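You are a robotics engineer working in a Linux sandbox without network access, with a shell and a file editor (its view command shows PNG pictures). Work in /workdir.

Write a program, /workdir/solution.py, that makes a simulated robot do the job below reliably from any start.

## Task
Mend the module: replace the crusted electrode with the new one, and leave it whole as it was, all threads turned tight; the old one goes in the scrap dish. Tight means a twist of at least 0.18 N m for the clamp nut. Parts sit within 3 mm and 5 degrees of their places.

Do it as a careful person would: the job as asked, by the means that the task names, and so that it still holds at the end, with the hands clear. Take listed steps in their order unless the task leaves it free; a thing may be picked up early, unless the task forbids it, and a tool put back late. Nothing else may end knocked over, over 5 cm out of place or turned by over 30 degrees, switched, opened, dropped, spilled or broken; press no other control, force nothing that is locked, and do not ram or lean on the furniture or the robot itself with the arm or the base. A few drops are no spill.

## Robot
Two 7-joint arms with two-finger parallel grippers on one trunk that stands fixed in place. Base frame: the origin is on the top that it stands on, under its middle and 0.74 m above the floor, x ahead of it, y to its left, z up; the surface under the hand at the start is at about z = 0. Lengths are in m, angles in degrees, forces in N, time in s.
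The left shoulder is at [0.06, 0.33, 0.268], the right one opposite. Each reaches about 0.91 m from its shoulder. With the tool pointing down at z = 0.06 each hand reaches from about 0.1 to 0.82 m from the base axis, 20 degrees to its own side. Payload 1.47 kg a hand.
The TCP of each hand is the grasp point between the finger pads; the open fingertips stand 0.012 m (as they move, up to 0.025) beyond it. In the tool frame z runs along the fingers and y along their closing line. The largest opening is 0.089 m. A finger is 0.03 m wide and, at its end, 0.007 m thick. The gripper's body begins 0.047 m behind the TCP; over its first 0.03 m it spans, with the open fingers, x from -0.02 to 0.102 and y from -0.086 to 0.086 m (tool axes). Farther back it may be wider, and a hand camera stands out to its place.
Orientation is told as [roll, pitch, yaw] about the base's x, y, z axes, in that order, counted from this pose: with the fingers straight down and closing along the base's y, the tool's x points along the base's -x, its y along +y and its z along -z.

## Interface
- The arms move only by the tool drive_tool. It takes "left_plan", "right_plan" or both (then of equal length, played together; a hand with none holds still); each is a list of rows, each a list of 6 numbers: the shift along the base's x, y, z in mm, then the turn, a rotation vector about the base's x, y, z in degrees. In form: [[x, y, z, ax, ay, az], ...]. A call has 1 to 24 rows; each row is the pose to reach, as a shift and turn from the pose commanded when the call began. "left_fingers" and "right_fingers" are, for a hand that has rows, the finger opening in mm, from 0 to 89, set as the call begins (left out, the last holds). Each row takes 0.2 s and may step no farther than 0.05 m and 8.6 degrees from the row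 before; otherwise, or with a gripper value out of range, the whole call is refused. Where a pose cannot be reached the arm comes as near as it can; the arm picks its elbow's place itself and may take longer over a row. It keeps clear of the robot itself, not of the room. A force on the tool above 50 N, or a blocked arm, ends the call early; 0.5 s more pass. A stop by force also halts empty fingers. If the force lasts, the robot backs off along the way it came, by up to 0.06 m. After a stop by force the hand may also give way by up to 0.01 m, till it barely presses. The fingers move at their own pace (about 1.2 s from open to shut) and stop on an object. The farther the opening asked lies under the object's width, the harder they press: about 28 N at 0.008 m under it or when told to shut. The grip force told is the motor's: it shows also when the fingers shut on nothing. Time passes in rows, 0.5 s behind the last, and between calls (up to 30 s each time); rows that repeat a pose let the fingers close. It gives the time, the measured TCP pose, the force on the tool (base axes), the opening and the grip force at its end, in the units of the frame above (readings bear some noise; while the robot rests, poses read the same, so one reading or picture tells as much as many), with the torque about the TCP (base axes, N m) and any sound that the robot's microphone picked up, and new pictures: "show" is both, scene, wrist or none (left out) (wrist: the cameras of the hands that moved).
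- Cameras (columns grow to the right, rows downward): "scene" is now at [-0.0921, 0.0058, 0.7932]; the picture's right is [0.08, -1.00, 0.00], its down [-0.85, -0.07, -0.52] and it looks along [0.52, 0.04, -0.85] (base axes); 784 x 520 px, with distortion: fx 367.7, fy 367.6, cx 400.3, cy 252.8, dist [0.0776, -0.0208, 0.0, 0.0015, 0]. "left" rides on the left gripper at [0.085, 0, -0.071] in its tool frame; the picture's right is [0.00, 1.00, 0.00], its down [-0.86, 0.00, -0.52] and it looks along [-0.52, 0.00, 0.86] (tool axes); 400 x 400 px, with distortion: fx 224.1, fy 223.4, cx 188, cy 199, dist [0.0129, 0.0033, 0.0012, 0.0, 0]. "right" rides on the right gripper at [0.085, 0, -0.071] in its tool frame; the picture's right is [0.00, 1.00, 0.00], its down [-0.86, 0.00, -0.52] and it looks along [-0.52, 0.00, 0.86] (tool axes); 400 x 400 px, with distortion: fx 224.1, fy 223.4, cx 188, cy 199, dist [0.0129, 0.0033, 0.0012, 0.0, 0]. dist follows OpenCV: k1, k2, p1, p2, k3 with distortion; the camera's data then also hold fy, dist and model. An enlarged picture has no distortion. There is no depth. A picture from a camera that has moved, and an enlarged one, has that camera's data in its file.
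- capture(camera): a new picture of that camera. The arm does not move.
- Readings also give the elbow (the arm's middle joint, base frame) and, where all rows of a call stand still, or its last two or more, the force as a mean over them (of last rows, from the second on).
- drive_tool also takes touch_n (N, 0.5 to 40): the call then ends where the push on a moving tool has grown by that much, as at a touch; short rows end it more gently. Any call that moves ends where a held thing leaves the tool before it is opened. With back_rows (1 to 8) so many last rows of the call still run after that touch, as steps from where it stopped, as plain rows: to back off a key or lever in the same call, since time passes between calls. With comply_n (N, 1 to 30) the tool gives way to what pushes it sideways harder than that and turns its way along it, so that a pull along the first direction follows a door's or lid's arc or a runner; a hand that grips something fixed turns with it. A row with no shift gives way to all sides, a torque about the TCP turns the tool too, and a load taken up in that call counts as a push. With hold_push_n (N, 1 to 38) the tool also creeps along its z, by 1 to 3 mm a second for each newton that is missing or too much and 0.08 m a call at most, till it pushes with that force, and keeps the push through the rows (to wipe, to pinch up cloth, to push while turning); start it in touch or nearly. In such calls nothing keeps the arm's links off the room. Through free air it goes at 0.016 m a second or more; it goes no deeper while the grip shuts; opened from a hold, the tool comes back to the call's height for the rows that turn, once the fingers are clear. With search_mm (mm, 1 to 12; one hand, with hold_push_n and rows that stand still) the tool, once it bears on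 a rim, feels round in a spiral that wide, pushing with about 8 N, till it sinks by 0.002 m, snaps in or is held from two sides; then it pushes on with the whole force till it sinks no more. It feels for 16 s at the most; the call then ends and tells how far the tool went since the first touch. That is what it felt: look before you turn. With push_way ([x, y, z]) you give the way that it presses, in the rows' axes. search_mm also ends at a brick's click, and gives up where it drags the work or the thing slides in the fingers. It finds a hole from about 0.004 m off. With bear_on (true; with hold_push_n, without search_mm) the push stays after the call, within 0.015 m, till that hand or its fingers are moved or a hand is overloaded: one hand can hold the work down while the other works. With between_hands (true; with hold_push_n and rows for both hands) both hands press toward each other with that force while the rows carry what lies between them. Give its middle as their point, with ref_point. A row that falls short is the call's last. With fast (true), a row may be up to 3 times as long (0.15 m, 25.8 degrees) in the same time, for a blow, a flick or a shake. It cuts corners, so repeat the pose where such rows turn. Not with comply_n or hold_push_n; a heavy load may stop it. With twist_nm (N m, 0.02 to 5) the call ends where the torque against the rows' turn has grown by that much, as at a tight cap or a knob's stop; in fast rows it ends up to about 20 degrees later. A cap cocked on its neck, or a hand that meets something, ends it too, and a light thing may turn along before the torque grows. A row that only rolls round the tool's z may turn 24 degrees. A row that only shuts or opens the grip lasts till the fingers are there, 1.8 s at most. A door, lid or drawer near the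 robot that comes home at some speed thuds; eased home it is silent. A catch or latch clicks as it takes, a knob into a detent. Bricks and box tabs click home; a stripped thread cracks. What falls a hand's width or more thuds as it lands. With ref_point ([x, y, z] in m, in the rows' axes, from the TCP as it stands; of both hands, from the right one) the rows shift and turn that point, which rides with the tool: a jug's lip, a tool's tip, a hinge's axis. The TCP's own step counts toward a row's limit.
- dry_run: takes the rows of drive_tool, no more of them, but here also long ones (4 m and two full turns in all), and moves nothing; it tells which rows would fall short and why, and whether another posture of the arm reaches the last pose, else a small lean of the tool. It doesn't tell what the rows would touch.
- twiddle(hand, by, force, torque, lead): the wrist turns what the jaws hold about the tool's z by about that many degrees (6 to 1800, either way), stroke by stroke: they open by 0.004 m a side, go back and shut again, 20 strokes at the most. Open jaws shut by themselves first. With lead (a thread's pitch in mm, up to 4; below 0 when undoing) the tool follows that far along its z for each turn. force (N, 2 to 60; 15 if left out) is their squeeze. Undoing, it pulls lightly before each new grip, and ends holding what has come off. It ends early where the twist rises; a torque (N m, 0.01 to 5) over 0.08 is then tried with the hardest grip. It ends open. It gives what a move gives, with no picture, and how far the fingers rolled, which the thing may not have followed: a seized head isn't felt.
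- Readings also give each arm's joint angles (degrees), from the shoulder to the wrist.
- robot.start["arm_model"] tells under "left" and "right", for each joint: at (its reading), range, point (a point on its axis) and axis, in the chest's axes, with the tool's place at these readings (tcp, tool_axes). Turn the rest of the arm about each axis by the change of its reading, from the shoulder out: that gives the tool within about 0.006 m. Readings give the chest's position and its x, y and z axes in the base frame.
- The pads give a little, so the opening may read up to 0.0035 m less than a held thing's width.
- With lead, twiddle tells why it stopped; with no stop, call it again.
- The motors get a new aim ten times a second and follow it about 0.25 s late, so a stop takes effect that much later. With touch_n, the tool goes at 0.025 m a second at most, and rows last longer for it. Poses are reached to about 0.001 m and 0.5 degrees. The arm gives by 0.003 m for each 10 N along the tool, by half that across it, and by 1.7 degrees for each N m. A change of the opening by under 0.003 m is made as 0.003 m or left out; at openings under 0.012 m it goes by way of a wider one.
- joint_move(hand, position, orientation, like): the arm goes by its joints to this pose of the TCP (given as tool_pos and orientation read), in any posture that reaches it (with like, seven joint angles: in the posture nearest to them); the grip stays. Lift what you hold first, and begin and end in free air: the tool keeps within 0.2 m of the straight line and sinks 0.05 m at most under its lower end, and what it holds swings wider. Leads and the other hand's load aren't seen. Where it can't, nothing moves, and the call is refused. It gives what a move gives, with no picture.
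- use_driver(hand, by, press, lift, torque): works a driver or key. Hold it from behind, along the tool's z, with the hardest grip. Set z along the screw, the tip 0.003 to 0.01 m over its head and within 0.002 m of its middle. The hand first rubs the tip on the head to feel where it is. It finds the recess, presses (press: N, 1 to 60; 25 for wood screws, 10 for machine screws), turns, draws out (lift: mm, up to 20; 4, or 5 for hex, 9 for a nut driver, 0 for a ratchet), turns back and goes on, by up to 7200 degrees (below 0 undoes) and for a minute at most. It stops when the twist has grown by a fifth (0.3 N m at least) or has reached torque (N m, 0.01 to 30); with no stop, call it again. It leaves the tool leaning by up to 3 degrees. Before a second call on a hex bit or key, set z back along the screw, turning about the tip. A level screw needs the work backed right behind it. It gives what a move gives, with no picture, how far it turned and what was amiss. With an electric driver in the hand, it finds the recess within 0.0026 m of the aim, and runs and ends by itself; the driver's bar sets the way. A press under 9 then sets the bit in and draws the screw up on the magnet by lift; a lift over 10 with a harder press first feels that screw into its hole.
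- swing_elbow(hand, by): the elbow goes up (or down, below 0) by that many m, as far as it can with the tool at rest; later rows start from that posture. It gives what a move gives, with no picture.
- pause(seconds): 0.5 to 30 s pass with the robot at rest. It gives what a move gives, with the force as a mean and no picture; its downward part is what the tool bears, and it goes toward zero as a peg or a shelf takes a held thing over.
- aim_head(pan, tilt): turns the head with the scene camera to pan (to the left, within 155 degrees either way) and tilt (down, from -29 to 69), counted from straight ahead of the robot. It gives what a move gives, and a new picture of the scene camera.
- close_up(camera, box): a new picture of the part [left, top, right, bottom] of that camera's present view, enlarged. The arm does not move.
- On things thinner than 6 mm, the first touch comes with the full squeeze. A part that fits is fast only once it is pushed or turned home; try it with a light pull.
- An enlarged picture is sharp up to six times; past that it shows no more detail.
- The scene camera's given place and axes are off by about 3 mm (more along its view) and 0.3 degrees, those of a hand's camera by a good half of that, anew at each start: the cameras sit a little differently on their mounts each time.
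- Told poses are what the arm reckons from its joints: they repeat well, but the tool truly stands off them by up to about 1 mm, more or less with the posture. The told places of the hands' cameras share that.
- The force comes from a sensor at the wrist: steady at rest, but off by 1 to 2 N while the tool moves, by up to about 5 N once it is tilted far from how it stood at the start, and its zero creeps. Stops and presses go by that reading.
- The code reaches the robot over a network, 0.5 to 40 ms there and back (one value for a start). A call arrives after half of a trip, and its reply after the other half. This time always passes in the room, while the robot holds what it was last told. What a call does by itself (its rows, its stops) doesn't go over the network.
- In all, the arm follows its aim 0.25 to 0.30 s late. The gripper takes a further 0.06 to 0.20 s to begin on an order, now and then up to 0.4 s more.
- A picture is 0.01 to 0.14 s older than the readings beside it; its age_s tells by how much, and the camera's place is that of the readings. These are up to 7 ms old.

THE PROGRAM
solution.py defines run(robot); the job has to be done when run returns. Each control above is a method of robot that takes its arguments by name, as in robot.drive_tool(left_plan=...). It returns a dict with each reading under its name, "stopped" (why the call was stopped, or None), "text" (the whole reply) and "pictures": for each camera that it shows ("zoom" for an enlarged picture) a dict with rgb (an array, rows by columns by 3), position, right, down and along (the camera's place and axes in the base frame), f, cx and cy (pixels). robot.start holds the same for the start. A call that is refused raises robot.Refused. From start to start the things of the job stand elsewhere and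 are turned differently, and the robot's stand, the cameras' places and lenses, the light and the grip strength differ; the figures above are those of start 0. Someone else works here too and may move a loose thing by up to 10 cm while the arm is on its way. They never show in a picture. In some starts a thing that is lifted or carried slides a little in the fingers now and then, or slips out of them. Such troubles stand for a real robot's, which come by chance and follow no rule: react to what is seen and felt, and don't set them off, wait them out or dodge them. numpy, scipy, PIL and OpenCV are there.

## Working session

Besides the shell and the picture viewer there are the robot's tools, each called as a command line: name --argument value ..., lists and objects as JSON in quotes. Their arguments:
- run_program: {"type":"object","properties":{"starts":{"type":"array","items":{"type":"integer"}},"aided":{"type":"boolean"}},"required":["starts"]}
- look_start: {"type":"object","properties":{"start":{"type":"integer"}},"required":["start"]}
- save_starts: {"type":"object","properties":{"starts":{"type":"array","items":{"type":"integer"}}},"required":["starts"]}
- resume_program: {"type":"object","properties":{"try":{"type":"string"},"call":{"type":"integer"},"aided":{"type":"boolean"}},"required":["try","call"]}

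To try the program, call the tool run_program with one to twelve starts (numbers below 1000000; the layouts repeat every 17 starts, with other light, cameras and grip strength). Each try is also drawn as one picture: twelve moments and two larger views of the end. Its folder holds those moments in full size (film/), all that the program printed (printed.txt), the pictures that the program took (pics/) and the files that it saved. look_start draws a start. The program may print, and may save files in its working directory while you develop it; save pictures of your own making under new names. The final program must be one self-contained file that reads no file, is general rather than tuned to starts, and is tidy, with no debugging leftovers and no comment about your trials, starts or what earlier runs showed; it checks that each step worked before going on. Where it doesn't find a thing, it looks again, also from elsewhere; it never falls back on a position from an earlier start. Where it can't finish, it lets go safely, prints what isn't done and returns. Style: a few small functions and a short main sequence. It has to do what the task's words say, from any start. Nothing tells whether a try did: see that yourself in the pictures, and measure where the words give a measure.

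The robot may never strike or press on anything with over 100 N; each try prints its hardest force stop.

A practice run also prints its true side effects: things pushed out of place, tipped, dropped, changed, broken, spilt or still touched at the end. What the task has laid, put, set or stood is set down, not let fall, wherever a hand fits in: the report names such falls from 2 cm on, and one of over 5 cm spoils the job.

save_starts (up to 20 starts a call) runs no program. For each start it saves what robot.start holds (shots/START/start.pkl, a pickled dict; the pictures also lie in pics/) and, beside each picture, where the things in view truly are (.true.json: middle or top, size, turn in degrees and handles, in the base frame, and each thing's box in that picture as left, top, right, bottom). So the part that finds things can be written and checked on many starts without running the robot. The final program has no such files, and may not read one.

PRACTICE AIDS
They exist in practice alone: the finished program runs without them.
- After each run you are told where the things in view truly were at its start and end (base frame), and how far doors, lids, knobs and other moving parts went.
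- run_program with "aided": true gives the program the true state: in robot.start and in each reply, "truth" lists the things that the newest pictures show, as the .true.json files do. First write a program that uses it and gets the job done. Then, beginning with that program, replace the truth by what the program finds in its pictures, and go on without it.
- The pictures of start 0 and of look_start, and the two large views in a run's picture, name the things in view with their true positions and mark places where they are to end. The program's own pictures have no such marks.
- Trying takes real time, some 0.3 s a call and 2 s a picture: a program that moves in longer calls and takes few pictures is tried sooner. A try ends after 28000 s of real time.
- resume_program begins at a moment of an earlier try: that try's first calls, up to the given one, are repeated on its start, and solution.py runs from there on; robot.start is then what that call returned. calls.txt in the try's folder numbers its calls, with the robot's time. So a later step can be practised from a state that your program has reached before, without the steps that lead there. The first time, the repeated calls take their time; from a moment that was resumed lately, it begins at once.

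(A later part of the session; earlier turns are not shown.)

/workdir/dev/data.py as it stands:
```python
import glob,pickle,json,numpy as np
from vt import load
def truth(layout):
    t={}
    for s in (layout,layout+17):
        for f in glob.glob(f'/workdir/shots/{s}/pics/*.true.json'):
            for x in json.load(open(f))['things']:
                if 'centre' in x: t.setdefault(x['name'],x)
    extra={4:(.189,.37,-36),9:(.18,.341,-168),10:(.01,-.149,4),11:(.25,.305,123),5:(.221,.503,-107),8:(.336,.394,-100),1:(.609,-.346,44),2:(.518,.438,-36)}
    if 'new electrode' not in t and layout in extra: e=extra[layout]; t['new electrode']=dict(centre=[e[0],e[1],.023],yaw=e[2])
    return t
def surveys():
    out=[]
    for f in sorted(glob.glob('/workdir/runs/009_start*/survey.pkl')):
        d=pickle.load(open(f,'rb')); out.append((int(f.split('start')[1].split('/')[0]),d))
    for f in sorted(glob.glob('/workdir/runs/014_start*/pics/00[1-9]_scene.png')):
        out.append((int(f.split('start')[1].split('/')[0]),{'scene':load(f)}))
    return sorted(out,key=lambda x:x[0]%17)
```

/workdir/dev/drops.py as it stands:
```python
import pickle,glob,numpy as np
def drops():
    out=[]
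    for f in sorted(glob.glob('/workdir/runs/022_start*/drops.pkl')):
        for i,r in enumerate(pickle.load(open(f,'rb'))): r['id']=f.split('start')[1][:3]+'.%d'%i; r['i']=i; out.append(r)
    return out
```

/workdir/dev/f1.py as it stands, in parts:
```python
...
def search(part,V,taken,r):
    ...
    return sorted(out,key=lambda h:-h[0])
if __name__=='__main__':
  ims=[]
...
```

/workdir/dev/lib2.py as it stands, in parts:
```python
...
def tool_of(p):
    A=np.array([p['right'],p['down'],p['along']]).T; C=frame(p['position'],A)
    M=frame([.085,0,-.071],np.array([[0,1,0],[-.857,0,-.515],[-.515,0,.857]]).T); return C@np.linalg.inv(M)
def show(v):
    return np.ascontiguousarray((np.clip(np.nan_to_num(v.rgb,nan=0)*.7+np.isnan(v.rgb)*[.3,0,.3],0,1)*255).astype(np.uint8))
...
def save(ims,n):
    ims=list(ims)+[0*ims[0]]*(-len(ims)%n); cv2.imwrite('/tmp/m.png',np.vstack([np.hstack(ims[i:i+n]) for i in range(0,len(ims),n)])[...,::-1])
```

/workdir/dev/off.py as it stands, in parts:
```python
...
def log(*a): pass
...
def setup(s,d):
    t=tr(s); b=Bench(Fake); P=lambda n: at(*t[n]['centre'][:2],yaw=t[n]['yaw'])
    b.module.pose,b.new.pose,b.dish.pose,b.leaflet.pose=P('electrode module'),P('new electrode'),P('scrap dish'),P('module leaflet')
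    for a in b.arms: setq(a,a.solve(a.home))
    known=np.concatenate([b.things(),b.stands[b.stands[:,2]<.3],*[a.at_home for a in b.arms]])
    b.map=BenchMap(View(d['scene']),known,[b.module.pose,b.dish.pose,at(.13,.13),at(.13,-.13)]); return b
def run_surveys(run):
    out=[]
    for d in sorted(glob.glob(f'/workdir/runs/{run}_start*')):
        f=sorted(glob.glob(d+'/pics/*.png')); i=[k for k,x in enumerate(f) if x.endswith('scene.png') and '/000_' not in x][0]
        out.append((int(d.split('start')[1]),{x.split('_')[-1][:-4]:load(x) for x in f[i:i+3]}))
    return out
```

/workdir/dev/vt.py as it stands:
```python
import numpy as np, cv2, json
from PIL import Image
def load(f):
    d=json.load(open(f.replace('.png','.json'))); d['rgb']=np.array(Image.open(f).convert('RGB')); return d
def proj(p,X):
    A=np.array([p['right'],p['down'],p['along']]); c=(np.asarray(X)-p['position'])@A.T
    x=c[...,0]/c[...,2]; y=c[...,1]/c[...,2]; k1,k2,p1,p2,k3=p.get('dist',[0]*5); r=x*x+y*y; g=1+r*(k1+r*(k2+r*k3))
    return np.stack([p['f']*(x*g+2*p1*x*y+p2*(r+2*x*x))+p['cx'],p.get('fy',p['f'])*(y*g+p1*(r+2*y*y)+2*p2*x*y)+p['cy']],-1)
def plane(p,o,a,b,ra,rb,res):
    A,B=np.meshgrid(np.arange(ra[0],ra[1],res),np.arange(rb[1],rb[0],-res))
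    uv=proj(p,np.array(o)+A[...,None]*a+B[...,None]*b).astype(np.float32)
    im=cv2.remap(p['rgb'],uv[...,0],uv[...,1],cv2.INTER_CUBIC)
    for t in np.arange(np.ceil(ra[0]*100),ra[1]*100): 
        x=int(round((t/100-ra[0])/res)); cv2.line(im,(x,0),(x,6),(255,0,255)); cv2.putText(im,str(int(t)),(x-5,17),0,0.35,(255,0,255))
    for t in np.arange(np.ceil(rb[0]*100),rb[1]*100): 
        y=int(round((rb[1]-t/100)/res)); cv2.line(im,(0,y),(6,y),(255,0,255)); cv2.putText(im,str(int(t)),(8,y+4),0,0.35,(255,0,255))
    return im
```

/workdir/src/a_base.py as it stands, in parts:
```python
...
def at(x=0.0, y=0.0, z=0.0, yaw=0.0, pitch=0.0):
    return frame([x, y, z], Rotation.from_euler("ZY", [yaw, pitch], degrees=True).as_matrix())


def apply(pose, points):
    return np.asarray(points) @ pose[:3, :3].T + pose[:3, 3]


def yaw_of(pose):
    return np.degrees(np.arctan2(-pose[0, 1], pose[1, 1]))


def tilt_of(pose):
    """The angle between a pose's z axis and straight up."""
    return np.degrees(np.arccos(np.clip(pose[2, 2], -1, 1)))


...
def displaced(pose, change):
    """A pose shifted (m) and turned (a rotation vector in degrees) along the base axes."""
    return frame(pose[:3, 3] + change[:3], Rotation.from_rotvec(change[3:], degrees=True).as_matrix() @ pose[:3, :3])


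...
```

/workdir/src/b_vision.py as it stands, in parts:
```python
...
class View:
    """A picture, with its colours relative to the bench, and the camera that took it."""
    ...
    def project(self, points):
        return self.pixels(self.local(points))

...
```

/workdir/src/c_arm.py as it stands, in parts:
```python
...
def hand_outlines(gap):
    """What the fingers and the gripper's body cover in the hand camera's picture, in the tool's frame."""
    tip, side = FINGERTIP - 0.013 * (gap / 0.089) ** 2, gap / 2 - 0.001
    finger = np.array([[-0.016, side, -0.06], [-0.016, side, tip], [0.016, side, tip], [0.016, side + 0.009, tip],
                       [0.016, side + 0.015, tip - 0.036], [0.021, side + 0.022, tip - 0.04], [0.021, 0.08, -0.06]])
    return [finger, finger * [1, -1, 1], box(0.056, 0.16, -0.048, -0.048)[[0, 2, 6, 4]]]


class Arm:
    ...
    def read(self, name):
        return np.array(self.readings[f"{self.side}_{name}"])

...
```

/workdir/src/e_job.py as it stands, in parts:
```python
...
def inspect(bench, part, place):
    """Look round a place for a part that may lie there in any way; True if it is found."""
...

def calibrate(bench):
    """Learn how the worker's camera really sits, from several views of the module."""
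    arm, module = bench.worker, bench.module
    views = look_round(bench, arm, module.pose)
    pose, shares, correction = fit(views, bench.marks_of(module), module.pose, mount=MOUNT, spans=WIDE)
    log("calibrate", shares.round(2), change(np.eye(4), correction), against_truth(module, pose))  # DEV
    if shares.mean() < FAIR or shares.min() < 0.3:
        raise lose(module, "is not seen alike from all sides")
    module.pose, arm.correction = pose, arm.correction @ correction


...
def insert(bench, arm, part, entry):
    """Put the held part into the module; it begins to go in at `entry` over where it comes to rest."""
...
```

```bash
cd /workdir && for s in 564 566 568; do echo "=== $s"; awk '/slip|SETBACK/{f=1} f' runs/029_start$s/log.txt | grep -v -E "stroke|settle|gap nut|locate module|travel|red in|locate dish" | awk '/^ *[0-9.]+ +0\.[0-9]+ \[/{n++; if(n>2) next} !/^ *[0-9.]+ +0\.[0-9]+ \[/{n=0} {print}' | cut -c1-170 | head -34; done
```

```text
=== 564
 357.1 slip crusted electrode at [0.525 0.042 0.141] None
 357.1 SETBACK the crusted electrode slipped out of the fingers
 370.1 inspect crusted electrode [{'centre': [0.69, 0.319, 0.011], 'yaw': -45.0, 'tilt': 90}]
 370.1     0.16 [ 0.608 -0.011  0.053] tilt 0 truth err -82.3 -329.9 yaw 14.0 z 0.011/0.076 tilt 90/0
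 370.1     -0.06 [0.523 0.048 0.055] tilt 3 truth err -166.3 -271.3 yaw 9.6 z 0.011/0.078 tilt 90/3
 370.1     -0.06 [0.524 0.051 0.045] tilt 3 truth err -165.3 -267.8 yaw 11.6 z 0.011/0.067 tilt 90/3
 370.1     -0.08 [0.518 0.039 0.076] tilt 3 truth err -171.5 -280.7 yaw 14.0 z 0.011/0.099 tilt 90/3
 370.1     -0.08 [0.521 0.043 0.095] tilt 1 truth err -168.2 -276.6 yaw 13.1 z 0.011/0.118 tilt 90/1
 370.1 sweep crusted electrode []
 397.9 sweep crusted electrode ['0.76 0.704 0.296', '0.71 0.703 0.296', '0.71 0.788 0.129', '0.71 0.788 0.129', '0.70 0.706 0.301', '0.68 0.779 0.099']
 418.7 inspect crusted electrode [{'centre': [0.69, 0.319, 0.011], 'yaw': -45.0, 'tilt': 90}]
 418.7     0.52 [0.708 0.301 0.013] tilt 90 truth err 2.2 -1.9 yaw 89.5 z 0.011/0.013 tilt 90/90
 418.7     0.52 [0.708 0.301 0.019] tilt 90 truth err 2.5 -1.7 yaw 3.4 z 0.011/0.019 tilt 90/90
 432.8 locate crusted electrode 0.15 (-1.8 1.4 0.0 | 0.0 0.0 0.5) truth err 0.3 -0.7 yaw -87.9 z 0.011/0.013 tilt 90/90
 432.8 SETBACK the crusted electrode is not where it was
 455.0 inspect crusted electrode [{'centre': [0.69, 0.319, 0.011], 'yaw': -45.0, 'tilt': 90}]
 455.0     0.56 [0.708 0.301 0.011] tilt 90 truth err 1.7 -1.5 yaw -0.3 z 0.011/0.011 tilt 90/90
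 455.0     0.56 [0.708 0.301 0.011] tilt 90 truth err 1.7 -1.6 yaw -0.2 z 0.011/0.011 tilt 90/90
 468.2 locate crusted electrode 0.6 (0.8 -1.7 0.0 | 0.0 0.0 -0.0) truth err 2.5 -3.3 yaw -0.3 z 0.011/0.011 tilt 90/90
 468.2 take crusted electrode left lean 30 tilt 90
 476.2 locate crusted electrode 0.78 (0.1 -0.4 -0.0 | 0.0 0.0 0.1) truth err 2.6 -3.7 yaw -0.2 z 0.011/0.011 tilt 90/90
 483.5 gap crusted electrode 0.0259 27.5 [0. 0. 0.]
 483.5 hold crusted electrode 0.43 (1.0 0.8 -0.6 | 0.3 0.0 0.6) knob [-2.4  0.  23.8]
 484.7 lifted [-0.3 -0.5 -0.7]
 484.7 carry crusted electrode 43 up to 0.107, ends 0.018 over
 486.7 slip crusted electrode at [0.681 0.24  0.029] stopped in row 9 (left hand): the held thing left the tool; the commanded pose is now the measured one
 486.7 SETBACK the crusted electrode slipped out of the fingers
 506.6 inspect crusted electrode [{'centre': [0.663, 0.263, 0.011], 'yaw': -27.0, 'tilt': 90}]
 506.6 sweep crusted electrode []
 525.5 sweep crusted electrode ['0.75 0.683 0.247', '0.73 0.681 0.249', '0.70 0.788 0.129', '0.70 0.788 0.129', '0.70 0.778 0.099', '0.70 0.778 0.099']
 542.3 inspect crusted electrode [{'centre': [0.663, 0.263, 0.011], 'yaw': -27.0, 'tilt': 90}]
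 560.2 sweep crusted electrode ['0.73 0.685 0.257', '0.71 0.687 0.253', '0.70 0.794 0.131', '0.70 0.794 0.131', '0.68 0.779 0.165', '0.68 0.779 0.165']
 572.5 sweep crusted electrode ['0.72 0.675 0.245', '0.69 0.677 0.245', '0.66 0.689 0.249', '0.65 0.781 0.127', '0.65 0.781 0.127', '0.59 0.654 0.265']
 589.2 sweep crusted electrode ['0.56 0.783 0.162', '0.56 0.783 0.162', '0.47 -0.132 0.030', '0.47 0.758 0.114', '0.45 -0.128 0.032']
=== 566
 179.6 slip nut at [0.314 0.298 0.138] None
 179.6 SETBACK the nut slipped out of the fingers
 195.8 inspect nut [{'centre': [0.463, 0.373, 0.119], 'yaw': -152.0, 'tilt': 0}, {'centre': [0.222, 0.409, 0.014], 'yaw': 80.0, 'tilt': 90}]
 195.8     0.73 [0.212 0.412 0.011] tilt 85 truth err -1.6 1.0 yaw -2.5 z 0.014/0.011 tilt 90/85
 195.8     0.71 [0.212 0.412 0.01 ] tilt 85 truth err -1.7 1.0 yaw -1.6 z 0.014/0.011 tilt 90/85
 209.2 locate nut 0.88 (-0.7 -1.1 -0.0 | 0.0 0.0 4.4) truth err -2.3 0.6 yaw 1.9 z 0.014/0.011 tilt 90/85
 209.2 take nut left lean 25 tilt 85
 216.4 locate nut 0.77 (0.3 0.0 -0.0 | 0.0 0.0 -0.1) truth err -2.0 0.6 yaw 1.8 z 0.014/0.011 tilt 90/85
 222.0 hold nut 0.26 (-2.7 2.5 -1.2 | 0.4 -0.0 -0.9) knob [ 8.3 -0.  23.9]
 223.2 lifted [-0.5 -0.3 -0.7]
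 223.2 carry nut 83 up to 0.055, ends 0.017 over
 249.4 set_down nut True (-0.3 0.4 -1.0 | 0.0 -0.0 -0.0) [0.334 0.435 0.014] 90
 254.4 == take a nut off
 264.0 straddle [ 56. 186. 316.] [1. 1.] (-0.4 -1.0 0.3 | 0.0 0.0 -0.2)
 344.3 hold nut 0.69 (-0.4 0.1 -0.0 | -0.0 -0.0 4.1) knob [ 0.   0.  17.8]
 346.3 lifted [0.1 0.1 0.1]
 346.3 carry nut 75 up to 0.165, ends 0.014 over
 352.7 slip nut at [0.464 0.357 0.138] None
 352.7 SETBACK the nut slipped out of the fingers
 368.9 inspect nut [{'centre': [0.623, 0.225, 0.014], 'yaw': 73.0, 'tilt': 90}, {'centre': [0.338, 0.444, 0.014], 'yaw': 160.0, 'tilt': 90}]
 368.9     0.71 [0.635 0.222 0.014] tilt 90 truth err 3.2 -0.4 yaw -0.5 z 0.014/0.014 tilt 90/90
 368.9     0.71 [0.617 0.227 0.014] tilt 90 truth err 2.2 -0.9 yaw 0.6 z 0.014/0.014 tilt 90/90
 384.8 locate nut 0.51 (-0.0 -0.6 -0.0 | 0.0 0.0 0.5) truth err 3.2 -1.1 yaw 1.3 z 0.014/0.014 tilt 90/90
 384.8 take nut left lean 30 tilt 90
 392.4 locate nut 0.68 (-1.4 0.8 0.0 | 0.0 0.0 -0.4) truth err 1.8 -0.2 yaw 0.7 z 0.014/0.014 tilt 90/90
 392.4    sighted 0.88 (-17.2 5.7 -0.0 | 0.0 -0.0 179.9) truth err 2.6 -1.2 yaw -7.3 z 0.014/0.014 tilt 90/90
 392.4 SETBACK the nut has moved
 405.5 inspect nut [{'centre': [0.623, 0.225, 0.014], 'yaw': 73.0, 'tilt': 90}, {'centre': [0.338, 0.444, 0.014], 'yaw': 160.0, 'tilt': 90}]
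 405.5     0.61 [0.635 0.221 0.014] tilt 90 truth err 3.4 -0.9 yaw -10.8 z 0.014/0.014 tilt 90/90
 405.5     0.61 [0.634 0.221 0.013] tilt 86 truth err 2.9 -0.7 yaw -8.0 z 0.014/0.014 tilt 90/86
 415.0 locate nut 0.55 (-0.9 -0.1 -0.0 | 0.0 0.0 0.5) truth err 2.5 -1.1 yaw -2.5 z 0.014/0.014 tilt 90/90
 415.0 take nut left lean 30 tilt 90
 422.3 locate nut 0.68 (-1.3 1.1 0.0 | 0.0 0.0 0.9) truth err 1.2 -0.1 yaw -0.8 z 0.014/0.014 tilt 90/90
 422.3    sighted 0.85 (-16.9 6.0 -0.0 | -0.0 0.0 -178.8) truth err 2.2 -1.1 yaw 2.9 z 0.014/0.014 tilt 90/90
=== 568
 310.7 slip nut at [0.573 0.093 0.134] None
 310.7 SETBACK the nut slipped out of the fingers
 327.3 inspect nut [{'centre': [0.712, 0.163, 0.008], 'yaw': -12.0, 'tilt': 0}, {'centre': [0.581, -0.07, 0.008], 'yaw': 0.0, 'tilt': 0}]
 327.3     0.89 [ 0.712  0.163 -0.   ] tilt 0 truth err 0.4 0.4 yaw 26.7 z 0.008/0.008 tilt 0/0
 327.3     0.84 [ 0.713  0.164 -0.001] tilt 1 truth err 1.1 0.6 yaw 24.9 z 0.008/0.007 tilt 0/1
 347.9 locate nut 0.88 (-0.5 -0.2 -0.0 | 0.0 -0.0 -1.8) truth err -0.1 0.2 yaw 24.9 z 0.008/0.008 tilt 0/0
 347.9 take nut left lean 0 tilt 0
 355.2 locate nut 0.79 (0.1 0.0 -0.0 | 0.0 -0.0 -3.4) truth err 0.1 0.2 yaw 21.5 z 0.008/0.008 tilt 0/0
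 360.9 hold nut 0.65 (-0.1 0.4 0.0 | 0.0 0.0 -1.3) knob [-0.1  0.  18.1]
 362.1 lifted [ 0.2  0.2 -0.1]
 362.1 carry nut 9 up to 0.071, ends 0.014 over
 369.5 set_down nut True (0.0 0.0 -0.1 | 0.1 0.0 0.0) [0.66 0.19 0.  ] 0
 374.4 == take the bar off
 376.0 take bar left lean 0 tilt 0
 383.8 gap bar 0.02 28.2 [ 0.4 -0.3  0.1]
 383.8 hold bar 0.75 (-0.1 0.2 -0.0 | -0.0 0.0 0.1) knob [-0.   0.  19.7]
 385.8 lifted [ 0.1  0.  -1. ]
 385.8 carry bar 76 up to 0.167, ends 0.016 over
 407.9 set_down bar True (0.3 -1.3 0.0 | 0.1 -0.2 0.1) [0.68 0.31 0.  ] 0
 413.0 == find the crusted electrode
 414.8    sighted 0.94 (-0.8 -0.3 -0.0 | -0.0 -0.0 -180.0) truth err -0.3 -0.2 yaw -0.0 z 0.061/0.026 tilt 0/0
 414.8 direction [0.42 0.93]
 414.8 confirm crusted electrode 0.9 (0.2 0.0 -0.0 | -0.0 -0.0 0.1)
 414.8 == scrap the crusted electrode
 422.6 take crusted electrode left lean 0 tilt 0
 432.3 gap crusted electrode 0.0261 27.8 [-0.2 -0.1  0.7]
 432.3 hold crusted electrode 0.29 (-0.4 6.1 0.0 | -0.0 0.0 -1.3) knob [ 0.2 -0.  13.3]
 434.3 lifted [-0.2  0.2 -0.2]
 434.3 carry crusted electrode 41 up to 0.165, ends 0.027 over
 446.2 carry crusted electrode 6 up to 0.064, ends 0.012 over
 451.9 set_down crusted electrode True (0.1 0.4 0.0 | -0.0 -0.1 0.0) [0.171 0.08  0.004] 0
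 458.0 == fit the new electrode
 464.0 locate new electrode 0.09 (-3.4 0.5 -0.0 | 0.0 0.0 2.8) truth err -26.0 -3.1 yaw -65.1 z 0.011/0.023 tilt 90/0
 464.0 SETBACK the new electrode is not where it was
```

```bash
cd /workdir && for s in 572 576; do echo "=== $s"; awk '/slip|SETBACK/{f=1} f' runs/029_start$s/log.txt | grep -v -E "stroke|settle|gap nut|locate module|travel|red in|locate dish|carry|lifted|hold|straddle" | awk '/^ *[0-9.]+ +0\.[0-9]+ \[/{n++; if(n>1) next} !/^ *[0-9.]+ +0\.[0-9]+ \[/{n=0} {print}' | cut -c1-170 | head -32; done; ls runs/029_start572 runs/029_start572/pics | head -20
```

```text
=== 572
  49.8 slip cover at [0.235 0.103 0.07 ] stopped in row 7 (left hand): the held thing left the tool; the commanded pose is now the measured one
  49.8 SETBACK the cover slipped out of the fingers
  66.0 inspect cover [{'centre': [0.235, 0.104, 0.101], 'yaw': -125.0, 'tilt': 0}]
  66.0     0.76 [0.234 0.104 0.045] tilt 0 truth err -0.9 -0.4 yaw -0.7 z 0.101/0.100 tilt 0/0
  97.3 take cover left lean 0 tilt 0
 106.6 gap cover 0.014 28.0 [0.1 0.1 0.2]
 122.8 set_down cover True (0.2 -0.4 2.9 | -0.0 0.2 0.3) [ 0.36 -0.13  0.  ] 0
 126.7 == take a nut off
 236.6 slip nut at [0.323 0.118 0.107] None
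 236.6 SETBACK the nut slipped out of the fingers
 253.1 inspect nut [{'centre': [0.331, -0.006, 0.014], 'yaw': 52.0, 'tilt': 90}, {'centre': [0.183, 0.033, 0.119], 'yaw': -126.0, 'tilt': 0}]
 253.1     0.72 [ 0.338 -0.015  0.009] tilt 80 truth err 0.1 -2.2 yaw 1.9 z 0.014/0.011 tilt 90/80
 271.6 locate nut 0.68 (1.0 1.1 0.0 | 0.0 0.0 3.1) truth err 0.8 -1.5 yaw 5.0 z 0.014/0.011 tilt 90/80
 271.6 take nut left lean 20 tilt 80
 278.7 SETBACK the left hand touched something on its way down
 292.0 inspect nut [{'centre': [0.331, -0.006, 0.014], 'yaw': 52.0, 'tilt': 90}, {'centre': [0.183, 0.033, 0.119], 'yaw': -126.0, 'tilt': 0}]
 292.0     0.53 [ 0.325 -0.002  0.012] tilt 86 truth err 1.8 -2.3 yaw 14.5 z 0.014/0.013 tilt 90/86
 307.8 locate nut 0.25 (-0.0 0.2 -0.0 | 0.0 0.0 -1.9) truth err 1.7 -2.4 yaw 12.5 z 0.014/0.013 tilt 90/86
 307.8 SETBACK the nut is not where it was
 319.2 inspect nut [{'centre': [0.331, -0.006, 0.014], 'yaw': 52.0, 'tilt': 90}, {'centre': [0.183, 0.033, 0.119], 'yaw': -126.0, 'tilt': 0}]
 319.2     0.60 [ 0.34  -0.014  0.01 ] tilt 84 truth err 0.9 -1.7 yaw -2.6 z 0.014/0.011 tilt 90/84
 338.4 locate nut 0.56 (1.6 3.4 -0.0 | 0.0 0.0 0.9) truth err 2.5 1.6 yaw -1.8 z 0.014/0.011 tilt 90/84
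 338.4 take nut right lean 24 tilt 84
 345.2 SETBACK the right hand touched something on its way down
 366.1 inspect nut [{'centre': [0.331, -0.006, 0.014], 'yaw': 52.0, 'tilt': 90}, {'centre': [0.183, 0.033, 0.119], 'yaw': -126.0, 'tilt': 0}]
 366.1     0.55 [ 0.339 -0.014  0.01 ] tilt 82 truth err 0.6 -1.3 yaw 0.7 z 0.014/0.011 tilt 90/82
 380.0 locate nut 0.89 (1.3 -0.0 -0.0 | -0.0 -0.0 0.4) truth err 1.9 -1.3 yaw 1.1 z 0.014/0.011 tilt 90/82
 380.0 take nut left lean 22 tilt 82
 387.0 locate nut 0.68 (-0.4 0.0 -0.0 | -0.0 -0.0 1.2) truth err 1.5 -1.5 yaw 2.3 z 0.014/0.011 tilt 90/82
 414.4 set_down nut True (0.7 -0.0 -1.0 | -0.2 0.2 0.1) [0.366 0.295 0.014] 90
 419.5 == take a nut off
 530.0 set_down nut True (0.1 -0.3 -0.5 | 0.0 0.2 -0.1) [0.36 0.05 0.  ] 0
=== 576
 297.4 slip nut at [0.43  0.182 0.126] None
 297.4 SETBACK the nut slipped out of the fingers
 314.3 inspect nut [{'centre': [0.301, 0.15, 0.008], 'yaw': 129.0, 'tilt': 0}, {'centre': [0.457, 0.164, 0.053], 'yaw': 115.0, 'tilt': 0}]
 314.3     0.87 [0.457 0.164 0.061] tilt 180 truth err -0.4 0.1 yaw -85.1 z 0.053/0.053 tilt 0/180
 328.9 locate nut 0.62 (0.5 -0.1 0.0 | 0.0 0.0 -0.8) truth err 0.1 0.1 yaw -85.9 z 0.053/0.053 tilt 0/180
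 328.9 take nut left lean 30 tilt 180
 335.6 locate nut 0.76 (-0.1 -0.0 0.0 | 0.0 0.0 0.3) truth err -0.0 0.0 yaw -85.6 z 0.053/0.053 tilt 0/180
 339.1 SETBACK the left hand touched something on its way down
 355.1 inspect nut [{'centre': [0.301, 0.15, 0.008], 'yaw': 129.0, 'tilt': 0}, {'centre': [0.457, 0.164, 0.053], 'yaw': 115.0, 'tilt': 0}]
 355.1     0.84 [0.456 0.164 0.061] tilt 180 truth err -0.5 0.3 yaw 75.8 z 0.053/0.053 tilt 0/180
 371.3 locate nut 0.67 (0.1 -0.3 0.0 | -0.0 0.0 -0.1) truth err -0.4 -0.0 yaw 75.7 z 0.053/0.053 tilt 0/180
 371.3 take nut left lean 45 tilt 180
 377.9 SETBACK the left hand touched something on its way down
 393.8 inspect nut [{'centre': [0.301, 0.15, 0.008], 'yaw': 129.0, 'tilt': 0}, {'centre': [0.457, 0.164, 0.053], 'yaw': 115.0, 'tilt': 0}]
 393.8     0.83 [0.456 0.164 0.061] tilt 180 truth err -0.6 0.1 yaw 60.3 z 0.053/0.053 tilt 0/180
 412.0 locate nut 0.64 (-0.2 0.1 -0.0 | 0.0 0.0 0.5) truth err -0.8 0.3 yaw 60.8 z 0.053/0.053 tilt 0/180
 412.0 take nut left lean 30 tilt 180
 418.1 locate nut 0.67 (0.1 0.2 -0.0 | 0.0 0.0 -2.3) truth err -0.7 0.5 yaw 58.5 z 0.053/0.053 tilt 0/180
 421.4 SETBACK the left hand touched something on its way down
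 436.8 inspect nut [{'centre': [0.301, 0.15, 0.008], 'yaw': 129.0, 'tilt': 0}, {'centre': [0.457, 0.164, 0.053], 'yaw': 115.0, 'tilt': 0}]
 436.8     0.83 [0.456 0.164 0.061] tilt 180 truth err -0.5 0.1 yaw 58.8 z 0.053/0.053 tilt 0/180
 454.5 locate nut 0.6 (0.3 -0.7 0.0 | 0.0 0.0 -1.5) truth err -0.3 -0.7 yaw 57.3 z 0.053/0.053 tilt 0/180
 454.5 take nut right lean 30 tilt 180
 461.3 SETBACK the right hand touched something on its way down
 483.5 inspect nut [{'centre': [0.301, 0.15, 0.008], 'yaw': 129.0, 'tilt': 0}, {'centre': [0.457, 0.164, 0.053], 'yaw': 115.0, 'tilt': 0}]
 483.5     0.86 [0.456 0.164 0.061] tilt 180 truth err -0.6 0.2 yaw 75.9 z 0.053/0.053 tilt 0/180
 501.5 locate nut 0.93 (-0.3 -0.8 -0.0 | -0.0 0.0 -2.3) truth err -0.8 -0.6 yaw 73.6 z 0.053/0.053 tilt 0/180
 501.5 take nut left lean 60 tilt 180
 508.2 SETBACK the left hand touched something on its way down
 521.9 inspect nut [{'centre': [0.301, 0.15, 0.008], 'yaw': 129.0, 'tilt': 0}, {'centre': [0.457, 0.164, 0.053], 'yaw': 115.0, 'tilt': 0}]
 521.9     0.84 [0.457 0.164 0.061] tilt 180 truth err -0.4 0.1 yaw 57.3 z 0.053/0.053 tilt 0/180
 541.7 locate nut 0.98 (-1.0 -0.2 -0.0 | 0.0 0.0 -1.5) truth err -1.4 -0.1 yaw 55.8 z 0.053/0.053 tilt 0/180
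runs/029_start572:
calls.txt
film
film.png
log.txt
pics
printed.txt
solution.py

runs/029_start572/pics:
000_left.json
000_left.png
000_right.json
000_right.png
000_scene.json
000_scene.png
007_scene.json
007_scene.png
008_left.json
008_left.png
```

```bash
cd /workdir && grep -h -o "'tilt': [0-9]*" runs/02*/log.txt | sort | uniq -c; cat dev/lib2.py dev/mont.py dev/off.py; grep -n -E "^ *(3[12][0-9]|33[0-9])\.|at 3[0-3][0-9]" runs/029_start576/calls.txt | head -5; sed -n 1,5p runs/029_start576/calls.txt | cut -c1-200
```

```text
    197 'tilt': 0
     13 'tilt': 180
      3 'tilt': 64
     68 'tilt': 90
import sys,time,pickle; sys.path.insert(0,'/workdir/dev')
from drops import *
from vt import load
def log(*a): pass
exec(''.join(open(f'/workdir/src/{n}.py').read() for n in ('a_base','b_vision','c_arm')))
np.set_printoptions(suppress=True,precision=3,linewidth=200)
def tool_of(p):
    A=np.array([p['right'],p['down'],p['along']]).T; C=frame(p['position'],A)
    M=frame([.085,0,-.071],np.array([[0,1,0],[-.857,0,-.515],[-.515,0,.857]]).T); return C@np.linalg.inv(M)
def show(v):
    return np.ascontiguousarray((np.clip(np.nan_to_num(v.rgb,nan=0)*.7+np.isnan(v.rgb)*[.3,0,.3],0,1)*255).astype(np.uint8))
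def draw(im,v,marks,pose,col=(0,255,0)):
    for c,_ in marks:
        if not faces_away(v,apply(pose,c)): cv2.polylines(im,[(cv2.convexHull(v.project(apply(pose,c)).astype(np.float32))*16).astype(np.int32)],True,col,1,cv2.LINE_AA,4)
def save(ims,n):
    ims=list(ims)+[0*ims[0]]*(-len(ims)%n); cv2.imwrite('/tmp/m.png',np.vstack([np.hstack(ims[i:i+n]) for i in range(0,len(ims),n)])[...,::-1])
import sys,glob
from PIL import Image, ImageDraw
fs=sys.argv[2:]; n=int(sys.argv[1])
ims=[Image.open(f).convert('RGB') for f in fs]
w=max(i.width for i in ims); h=max(i.height for i in ims)
W=Image.new('RGB',(w*n,h*((len(ims)+n-1)//n)))
for i,(f,im) in enumerate(zip(fs,ims)):
    ImageDraw.Draw(im).text((3,3),f.split('/')[-1],fill=(255,0,255))
    W.paste(im,((i%n)*w,(i//n)*h))
W.save('/tmp/m.png')
import sys,time,pickle,glob; sys.path.insert(0,'/workdir/dev')
from data import *
def log(*a): pass
exec(''.join(open(f'/workdir/src/{n}.py').read() for n in ('a_base','b_vision','c_arm','d_plan','e_job')))
np.set_printoptions(suppress=True,precision=3,linewidth=200)
DISH={9:(.226,-.174,-119),11:(.203,-.178,-71)}
class Fake: start=pickle.load(open('/workdir/shots/0/start.pkl','rb'))
def setq(a,q):
    T=a.linkage(q)[2]; a.readings.update({a.side+'_joint angles':q,a.side+'_tool_pos':T[:3,3],a.side+'_orientation':Rotation.from_matrix((T@DOWN)[:3,:3]).as_euler('xyz',degrees=True)})
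def tr(s):
    t=truth(s%17)
    if s%17 in DISH: e=DISH[s%17]; t['scrap dish']=dict(centre=e[:2],yaw=e[2])
    return t
def setup(s,d):
    t=tr(s); b=Bench(Fake); P=lambda n: at(*t[n]['centre'][:2],yaw=t[n]['yaw'])
    b.module.pose,b.new.pose,b.dish.pose,b.leaflet.pose=P('electrode module'),P('new electrode'),P('scrap dish'),P('module leaflet')
    for a in b.arms: setq(a,a.solve(a.home))
    known=np.concatenate([b.things(),b.stands[b.stands[:,2]<.3],*[a.at_home for a in b.arms]])
    b.map=BenchMap(View(d['scene']),known,[b.module.pose,b.dish.pose,at(.13,.13),at(.13,-.13)]); return b
def run_surveys(run):
    out=[]
    for d in sorted(glob.glob(f'/workdir/runs/{run}_start*')):
        f=sorted(glob.glob(d+'/pics/*.png')); i=[k for k,x in enumerate(f) if x.endswith('scene.png') and '/000_' not in x][0]
        out.append((int(d.split('start')[1]),{x.split('_')[-1][:-4]:load(x) for x in f[i:i+3]}))
    return out
1 1.4 s drive_tool
2 2.4 s drive_tool
3 4.2 s joint_move
4 9.4 s joint_move
5 10.8 s aim_head
```

```bash
cd /workdir && awk '$2>296 && $2<345' runs/029_start576/calls.txt | cut -c1-90 | grep -E "capture" ; ls runs/029_start576/pics | grep png | awk -F_ '$1>25 && $1<45' | tr '\n' ' '; grep -c "" runs/029_start576/calls.txt; grep -l "'tilt': 180" runs/02*/log.txt; grep -h -A2 "'tilt': 180" runs/029*/log.txt | cut -c1-190 | head -8
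```

```text
151 306.7 s capture
153 309.2 s capture
155 311.8 s capture
157 314.3 s capture
159 329.0 s capture
162 335.7 s capture
032_left.png 314
runs/029_start566/log.txt
runs/029_start567/log.txt
 520.7 inspect bar [{'centre': [0.503, 0.261, 0.006], 'yaw': -145.0, 'tilt': 180}]
 520.7     0.83 [ 0.504  0.261 -0.   ] tilt 0 truth err 0.8 -0.3 yaw 0.4 z 0.006/0.006 tilt 180/0
 520.7     0.83 [ 0.504  0.261 -0.   ] tilt 0 truth err 0.8 -0.3 yaw 0.4 z 0.006/0.006 tilt 180/0
--
 733.2 inspect nut [{'centre': [0.598, 0.294, 0.008], 'yaw': 147.0, 'tilt': 180}, {'centre': [0.338, 0.444, 0.014], 'yaw': 160.0, 'tilt': 90}]
 733.2     0.75 [0.342 0.452 0.014] tilt 90 truth err 0.2 -0.7 yaw 9.5 z 0.014/0.014 tilt 90/90
 733.2     0.67 [0.342 0.452 0.013] tilt 90 truth err 0.3 -0.6 yaw 87.4 z 0.014/0.013 tilt 90/90
--
```

```bash
cd /workdir && ls runs/029_start576/pics | grep png | tr '\n' ' ' | cut -c1-900; python3 - <<'E'
from PIL import Image
import glob,json
import numpy as np
import sys; sys.path.insert(0,'dev')
from lib2 import *
ims=[]
for n in (151,153,155,157,159,162):
    f=glob.glob(f'runs/029_start576/pics/{n:03d}_*.png')
    if not f: continue
    v=View(load(f[0])); c=v.project(np.array([[.457,.164,.055]]))[0]; im=Image.open(f[0]).convert('RGB')
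    r=55; ims.append(np.array(im.crop((int(c[0]-r),int(c[1]-r),int(c[0]+r),int(c[1]+r))).resize((330,330),Image.BICUBIC)))
print(len(ims)); save(ims,3)
E
```

```text
000_left.png 000_right.png 000_scene.png 006_scene.png 007_left.png 008_right.png 011_left.png 013_left.png 016_left.png 018_left.png 020_left.png 024_left.png 032_left.png 047_left.png 051_left.png 053_left.png 102_left.png 118_left.png 121_left.png 123_left.png 172_left.png 182_left.png 184_left.png 186_left.png 188_left.png 191_left.png 194_left.png 202_left.png 204_left.png 206_left.png 208_left.png 211_left.png 218_left.png 220_left.png 223_left.png 225_left.png 228_left.png 231_left.png 238_left.png 240_left.png 243_left.png 245_left.png 249_right.png 259_left.png 261_left.png 263_left.png 265_left.png 268_left.png 275_left.png 277_left.png 279_left.png 281_left.png 284_left.png 287_left.png 294_left.png 296_left.png 298_left.png 300_left.png 303_left.png 306_left.png 313_left.png 315_left.png 317_left.png 319_left.png 322_left.png 324_left.png 326_left.png 328_left.png 330_left.pn
0Traceback (most recent call last):
  File "<stdin>", line 12, in <module>
  File "/workdir/dev/lib2.py", line 16, in save
    ims=list(ims)+[0*ims[0]]*(-len(ims)%n); cv2.imwrite('/tmp/m.png',np.vstack([np.hstack(ims[i:i+n]) for i in range(0,len(ims),n)])[...,::-1])
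                     ~~~^^^
IndexError: list index out of range
```

```bash
cd /workdir && python3 - <<'E'
from PIL import Image
import glob,json
import numpy as np
import sys; sys.path.insert(0,'dev')
from lib2 import *
ims=[]
for n in (182,184,186,188,191,194):
    f=glob.glob(f'runs/029_start576/pics/{n:03d}_*.png')
    v=View(load(f[0])); c=v.project(np.array([[.457,.164,.055]]))[0]; im=Image.open(f[0]).convert('RGB')
    r=55; ims.append(np.array(im.crop((int(c[0]-r),int(c[1]-r),int(c[0]+r),int(c[1]+r))).resize((330,330),Image.BICUBIC)))
print(len(ims)); save(ims,3)
E
```

```text
6
```

View /tmp/m.png

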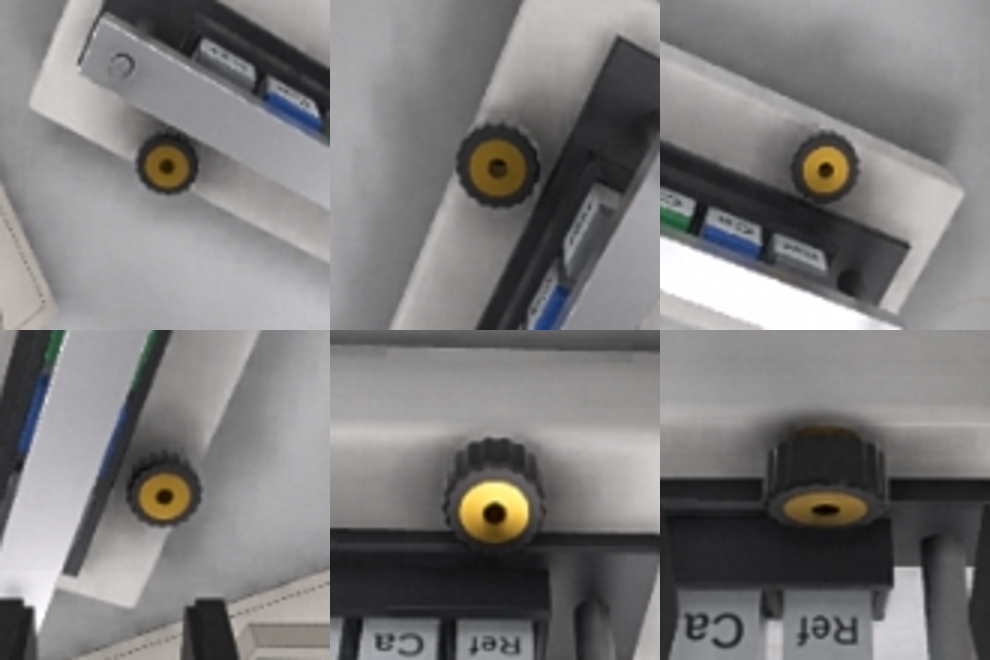

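```bash
cd /workdir && for s in 572; do awk '/slip bar/{f=1} f' runs/029_start$s/log.txt | grep -v -E "stroke|settle|gap nut|locate module|travel|red in|locate dish|carry|lifted|hold|straddle" | awk '/^ *[0-9.]+ +0\.[0-9]+ \[/{n++; if(n>1) next} !/^ *[0-9.]+ +0\.[0-9]+ \[/{n=0} {print}' | cut -c1-150 | head -14; done; cat dev/f2.py; cat dev/drops.py; cat dev/ed.py
```

```text
 551.2 slip bar at [0.273 0.058 0.11 ] None
 551.2 SETBACK the bar slipped out of the fingers
 567.9 inspect bar []
 567.9     0.86 [ 0.292  0.044 -0.   ] tilt 0 
 599.0 locate bar 0.88 (-0.0 0.9 -0.0 | 0.0 -0.0 -0.0) 
 599.0 take bar left lean 20 tilt 0
 606.5 SETBACK the left hand touched something on its way down
 624.4 inspect bar []
 624.4     0.90 [ 0.292  0.044 -0.   ] tilt 0 
 658.6 locate bar 0.78 (-0.7 -0.6 0.0 | -0.0 0.0 -0.0) 
 658.6 take bar left lean 20 tilt 0
 668.0 SETBACK the left hand touched something on its way down
 682.1 inspect bar []
 682.1     0.84 [ 0.292  0.044 -0.   ] tilt 0 
"""offline test of inspect on the drop data"""
from off import *
from drops import drops
import off
def show_verdicts(part,verdicts,views): global VD; VD=sorted(verdicts,key=lambda v:-v[0])
def against_truth(*a): return ''
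def change(*a): return ''
S={s:d for s,d in run_surveys('022')}
def c(part,p): k=apply(p,part.corners); return (k.min(0)+k.max(0))/2
for r in drops():
    t=r['t']
    if not t or t['centre'][2]<0 or not any(a in r['name'] or a==r['id'] or a=='all' for a in sys.argv[1:]): continue
    s=int(r['id'][:3]); b=setup(s,S[s]); b.worker=b.arms[0]; t0=time.time()
    P=[b.module,b.cover,b.bar,b.dish,*b.nuts,b.old,b.new]
    for k in range(1,8): P[k].seated=r['seated'][k]; P[k].pose=r['poses'][k] if r['poses'][k] is not None else P[k].pose
    b.module.pose=r['module']; part=P[{0:1,1:4,2:5,3:2,4:6,5:7}[r['i']]]; part.seated=False; part.pose=r['release']@DOWN@at(z=-.03)
    for k in (1,):
        if P[k] is not part: P[k].pose=None; P[k].seated=False
    V=[View(p,r['corr'],T,hand_outlines(g)) for p,T,g in r['views']]
    off.look_round=lambda *a: V; off.show_verdicts=show_verdicts
    ok=inspect(b,part,part.pose); good=[np.linalg.norm(c(part,p)-t['centre'])<.006 for _,p in VD]
    line=f"{r['id']} {r['name'][:7]:7s} tilt {t['tilt']:3d} z {t['centre'][2]:.3f} d {np.linalg.norm(t['centre'][:2]-r['release'][:2,3]):.2f} {'OK ' if ok and good[0] else 'WRONG' if ok else 'none'}"
    if VD: line+=f" tilt {tilt_of(VD[0][1]):.0f} right {max([v[0] for v,g in zip(VD,good) if g]+[0]):.2f} wrong {max([v[0] for v,g in zip(VD,good) if not g]+[0]):.2f}"
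    print(line,'%.0fs'%(time.time()-t0),flush=True)
import pickle,glob,numpy as np
def drops():
    out=[]
    for f in sorted(glob.glob('/workdir/runs/022_start*/drops.pkl')):
        for i,r in enumerate(pickle.load(open(f,'rb'))): r['id']=f.split('start')[1][:3]+'.%d'%i; r['i']=i; out.append(r)
    return out
A,B,C,D,J=(f'/workdir/src/{n}.py' for n in ('a_base','b_vision','c_arm','d_plan','e_job'))
def sub(f,a,b):
    s=open(f).read(); assert s.count(a)==1,(f,s.count(a),a); open(f,'w').write(s.replace(a,b))
def between(f,a,b,new):
    s=open(f).read(); i=s.index(a); j=s.index(b,i+1) if b else len(s); open(f,'w').write(s[:i]+new+s[j:])
```

```bash
cd /workdir && cat > dev/i1.py <<'E'
"""offline inspect on the pictures of a run: cases are (run_start, time of the inspect line)"""
from off import *
import off,re,ast
from vt import load
from lib2 import tool_of,show,draw,save
def cases(run):
    for d in sorted(glob.glob(f'/workdir/runs/{run}_start*')):
        L=open(d+'/log.txt').read().split('\n'); s=int(d.split('start')[1])
        caps=[float(l.split()[1]) for l in open(d+'/calls.txt') if l.split()[3].startswith('capture')]
        pics=[f for f in sorted(glob.glob(d+'/pics/*.png')) if '/000_' not in f and 'scene' not in f]
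        assert len(caps)==len(pics),(d,len(caps),len(pics))
        cal=[l for l in L if ' calibrate ' in l]; seen=[]; step=0; where=None
        for l in L:
            if ' == ' in l: step+=1
            m=re.match(r' *([\d.]+) slip .* at \[(.*?)\]',l)
            if m: where=np.array(m[2].split(),float)
            m=re.match(r' *([\d.]+) inspect ([a-z ]+) (\[.*)',l)
            if not m: continue
            t=float(m[1]); T=ast.literal_eval(m[3]); k=int(np.argmin(np.abs(np.array(caps)-t)))
            key=(m[2],str([np.round(x['centre'],2).tolist() for x in T]))
            if key in seen or not T: continue
            seen.append(key)
            c=np.array(re.search(r'\((.*?)\)',cal[-1])[1].replace('|','').split(),float)*np.repeat([.001,1],3)
            side=re.search(r'worker (\w+)','\n'.join(L))[1]
            V=[View(p:=load(f),displaced(at(),c) if side in f else np.eye(4),tool_of(p),hand_outlines(.05)) for f in pics[k-3:k+1]]
            yield dict(id=f'{s}@{t:.0f}',s=s,name=m[2],truth=T,views=V,step=step,where=where,run=run)
def c(part,p): k=apply(p,part.corners); return (k.min(0)+k.max(0))/2
def bench_for(r):
    S=dict(run_surveys(r['run'])); b=setup(r['s'],S[r['s']]); b.worker=b.arms[0]; st=r['step']
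    b.cover.seated=False; b.bar.seated=st<6 or st>10; b.nuts[0].seated=b.nuts[1].seated=False
    part={'cover':b.cover,'nut':b.nuts[0],'bar':b.bar,'crusted electrode':b.old,'new electrode':b.new}[r['name']]
    xy=np.mean([v.tool[:3,3] for v in r['views']],0); w=r['where']
    part.seated=False; part.pose=at(*xy[:2],w[2] if w is not None and np.hypot(*(w-xy)[:2])<.05 else 0,yaw_of(b.module.pose)); return b,part
def show_verdicts(part,verdicts,views): global VD; VD=sorted(verdicts,key=lambda v:-v[0])
off.show_verdicts=show_verdicts
if __name__=='__main__':
  for r in cases(sys.argv[1]):
    if not any(a in r['id'] or a in r['name'] or a=='all' for a in sys.argv[2:]): continue
    b,part=bench_for(r); off.look_round=lambda *a: r['views']; t0=time.time(); P=part.pose
    ok=inspect(b,part,part.pose); t=min(r['truth'],key=lambda t:np.linalg.norm(t['centre'][:2]-(c(part,part.pose) if ok else P[:3,3])[:2]))
    e=1000*(c(part,part.pose)-t['centre'])
    print(r['id'],r['name'][:7],'truth z %.3f tilt %d d %.2f|'%(t['centre'][2],t['tilt'],np.hypot(*(P[:2,3]-t['centre'][:2]))),('err %s tilt %.0f'%(e.round(0),tilt_of(part.pose)) if ok else 'none'),['%.2f/%.0f/%.0f'%(s,tilt_of(p),1000*np.linalg.norm(c(part,p)-t['centre'])) for s,p in VD[:4]],'%.0fs'%(time.time()-t0),flush=True)
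E
python3 dev/i1.py 029 576@314 564@507 564@419 566@369 562@394
```

```text
562@394 crusted truth z 0.082 tilt 64 d 0.01| none ['0.39/172/170', '0.39/172/170', '0.32/65/191', '0.31/15/4'] 22s
564@507 crusted truth z 0.011 tilt 90 d 0.17| none ['0.18/0/290'] 21s
566@369 nut truth z 0.014 tilt 90 d 0.21| err [ 3. -0. -0.] tilt 90 ['0.71/90/3', '0.71/90/3', '0.70/90/3', '0.66/99/4'] 12s
576@314 nut truth z 0.008 tilt 0 d 0.13| err [-3. -0. -3.] tilt 2 ['0.88/2/4', '0.87/180/163', '0.86/173/4', '0.83/0/1'] 11s
```

```bash
cd /workdir && cat > /tmp/v.py <<'E'
import sys; sys.path.insert(0,'/workdir/dev')
from i1 import *
ims=[]
for r in cases('029'):
    if r['id'] in sys.argv[1:]:
        for v in r['views']:
            im=show(v); print(v.tool[:3,3].round(3),round(yaw_of(v.tool)))
            for t in r['truth']: cv2.circle(im,v.project(np.array([t['centre']]))[0].astype(int),22,(0,255,0),1)
            ims.append(im)
save(ims,4)
E
python3 /tmp/v.py 564@507 562@394; grep -E "worker" runs/029_start564/log.txt
```

```text
[ 0.61  -0.173  0.26 ] 66
[ 0.61  -0.173  0.205] 153
[ 0.611 -0.174  0.26 ] -121
[ 0.61  -0.173  0.205] -34
[0.547 0.118 0.26 ] -137
[0.569 0.138 0.205] -137
[0.548 0.119 0.26 ] -137
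[0.57  0.139 0.205] -137
  13.2 worker right [[-1.0, 0.0, 0.26], [-0.19, -0.98, 0.64], [0.43, -0.9, 1.07], [1.0, 0.01, 1.13]]
```

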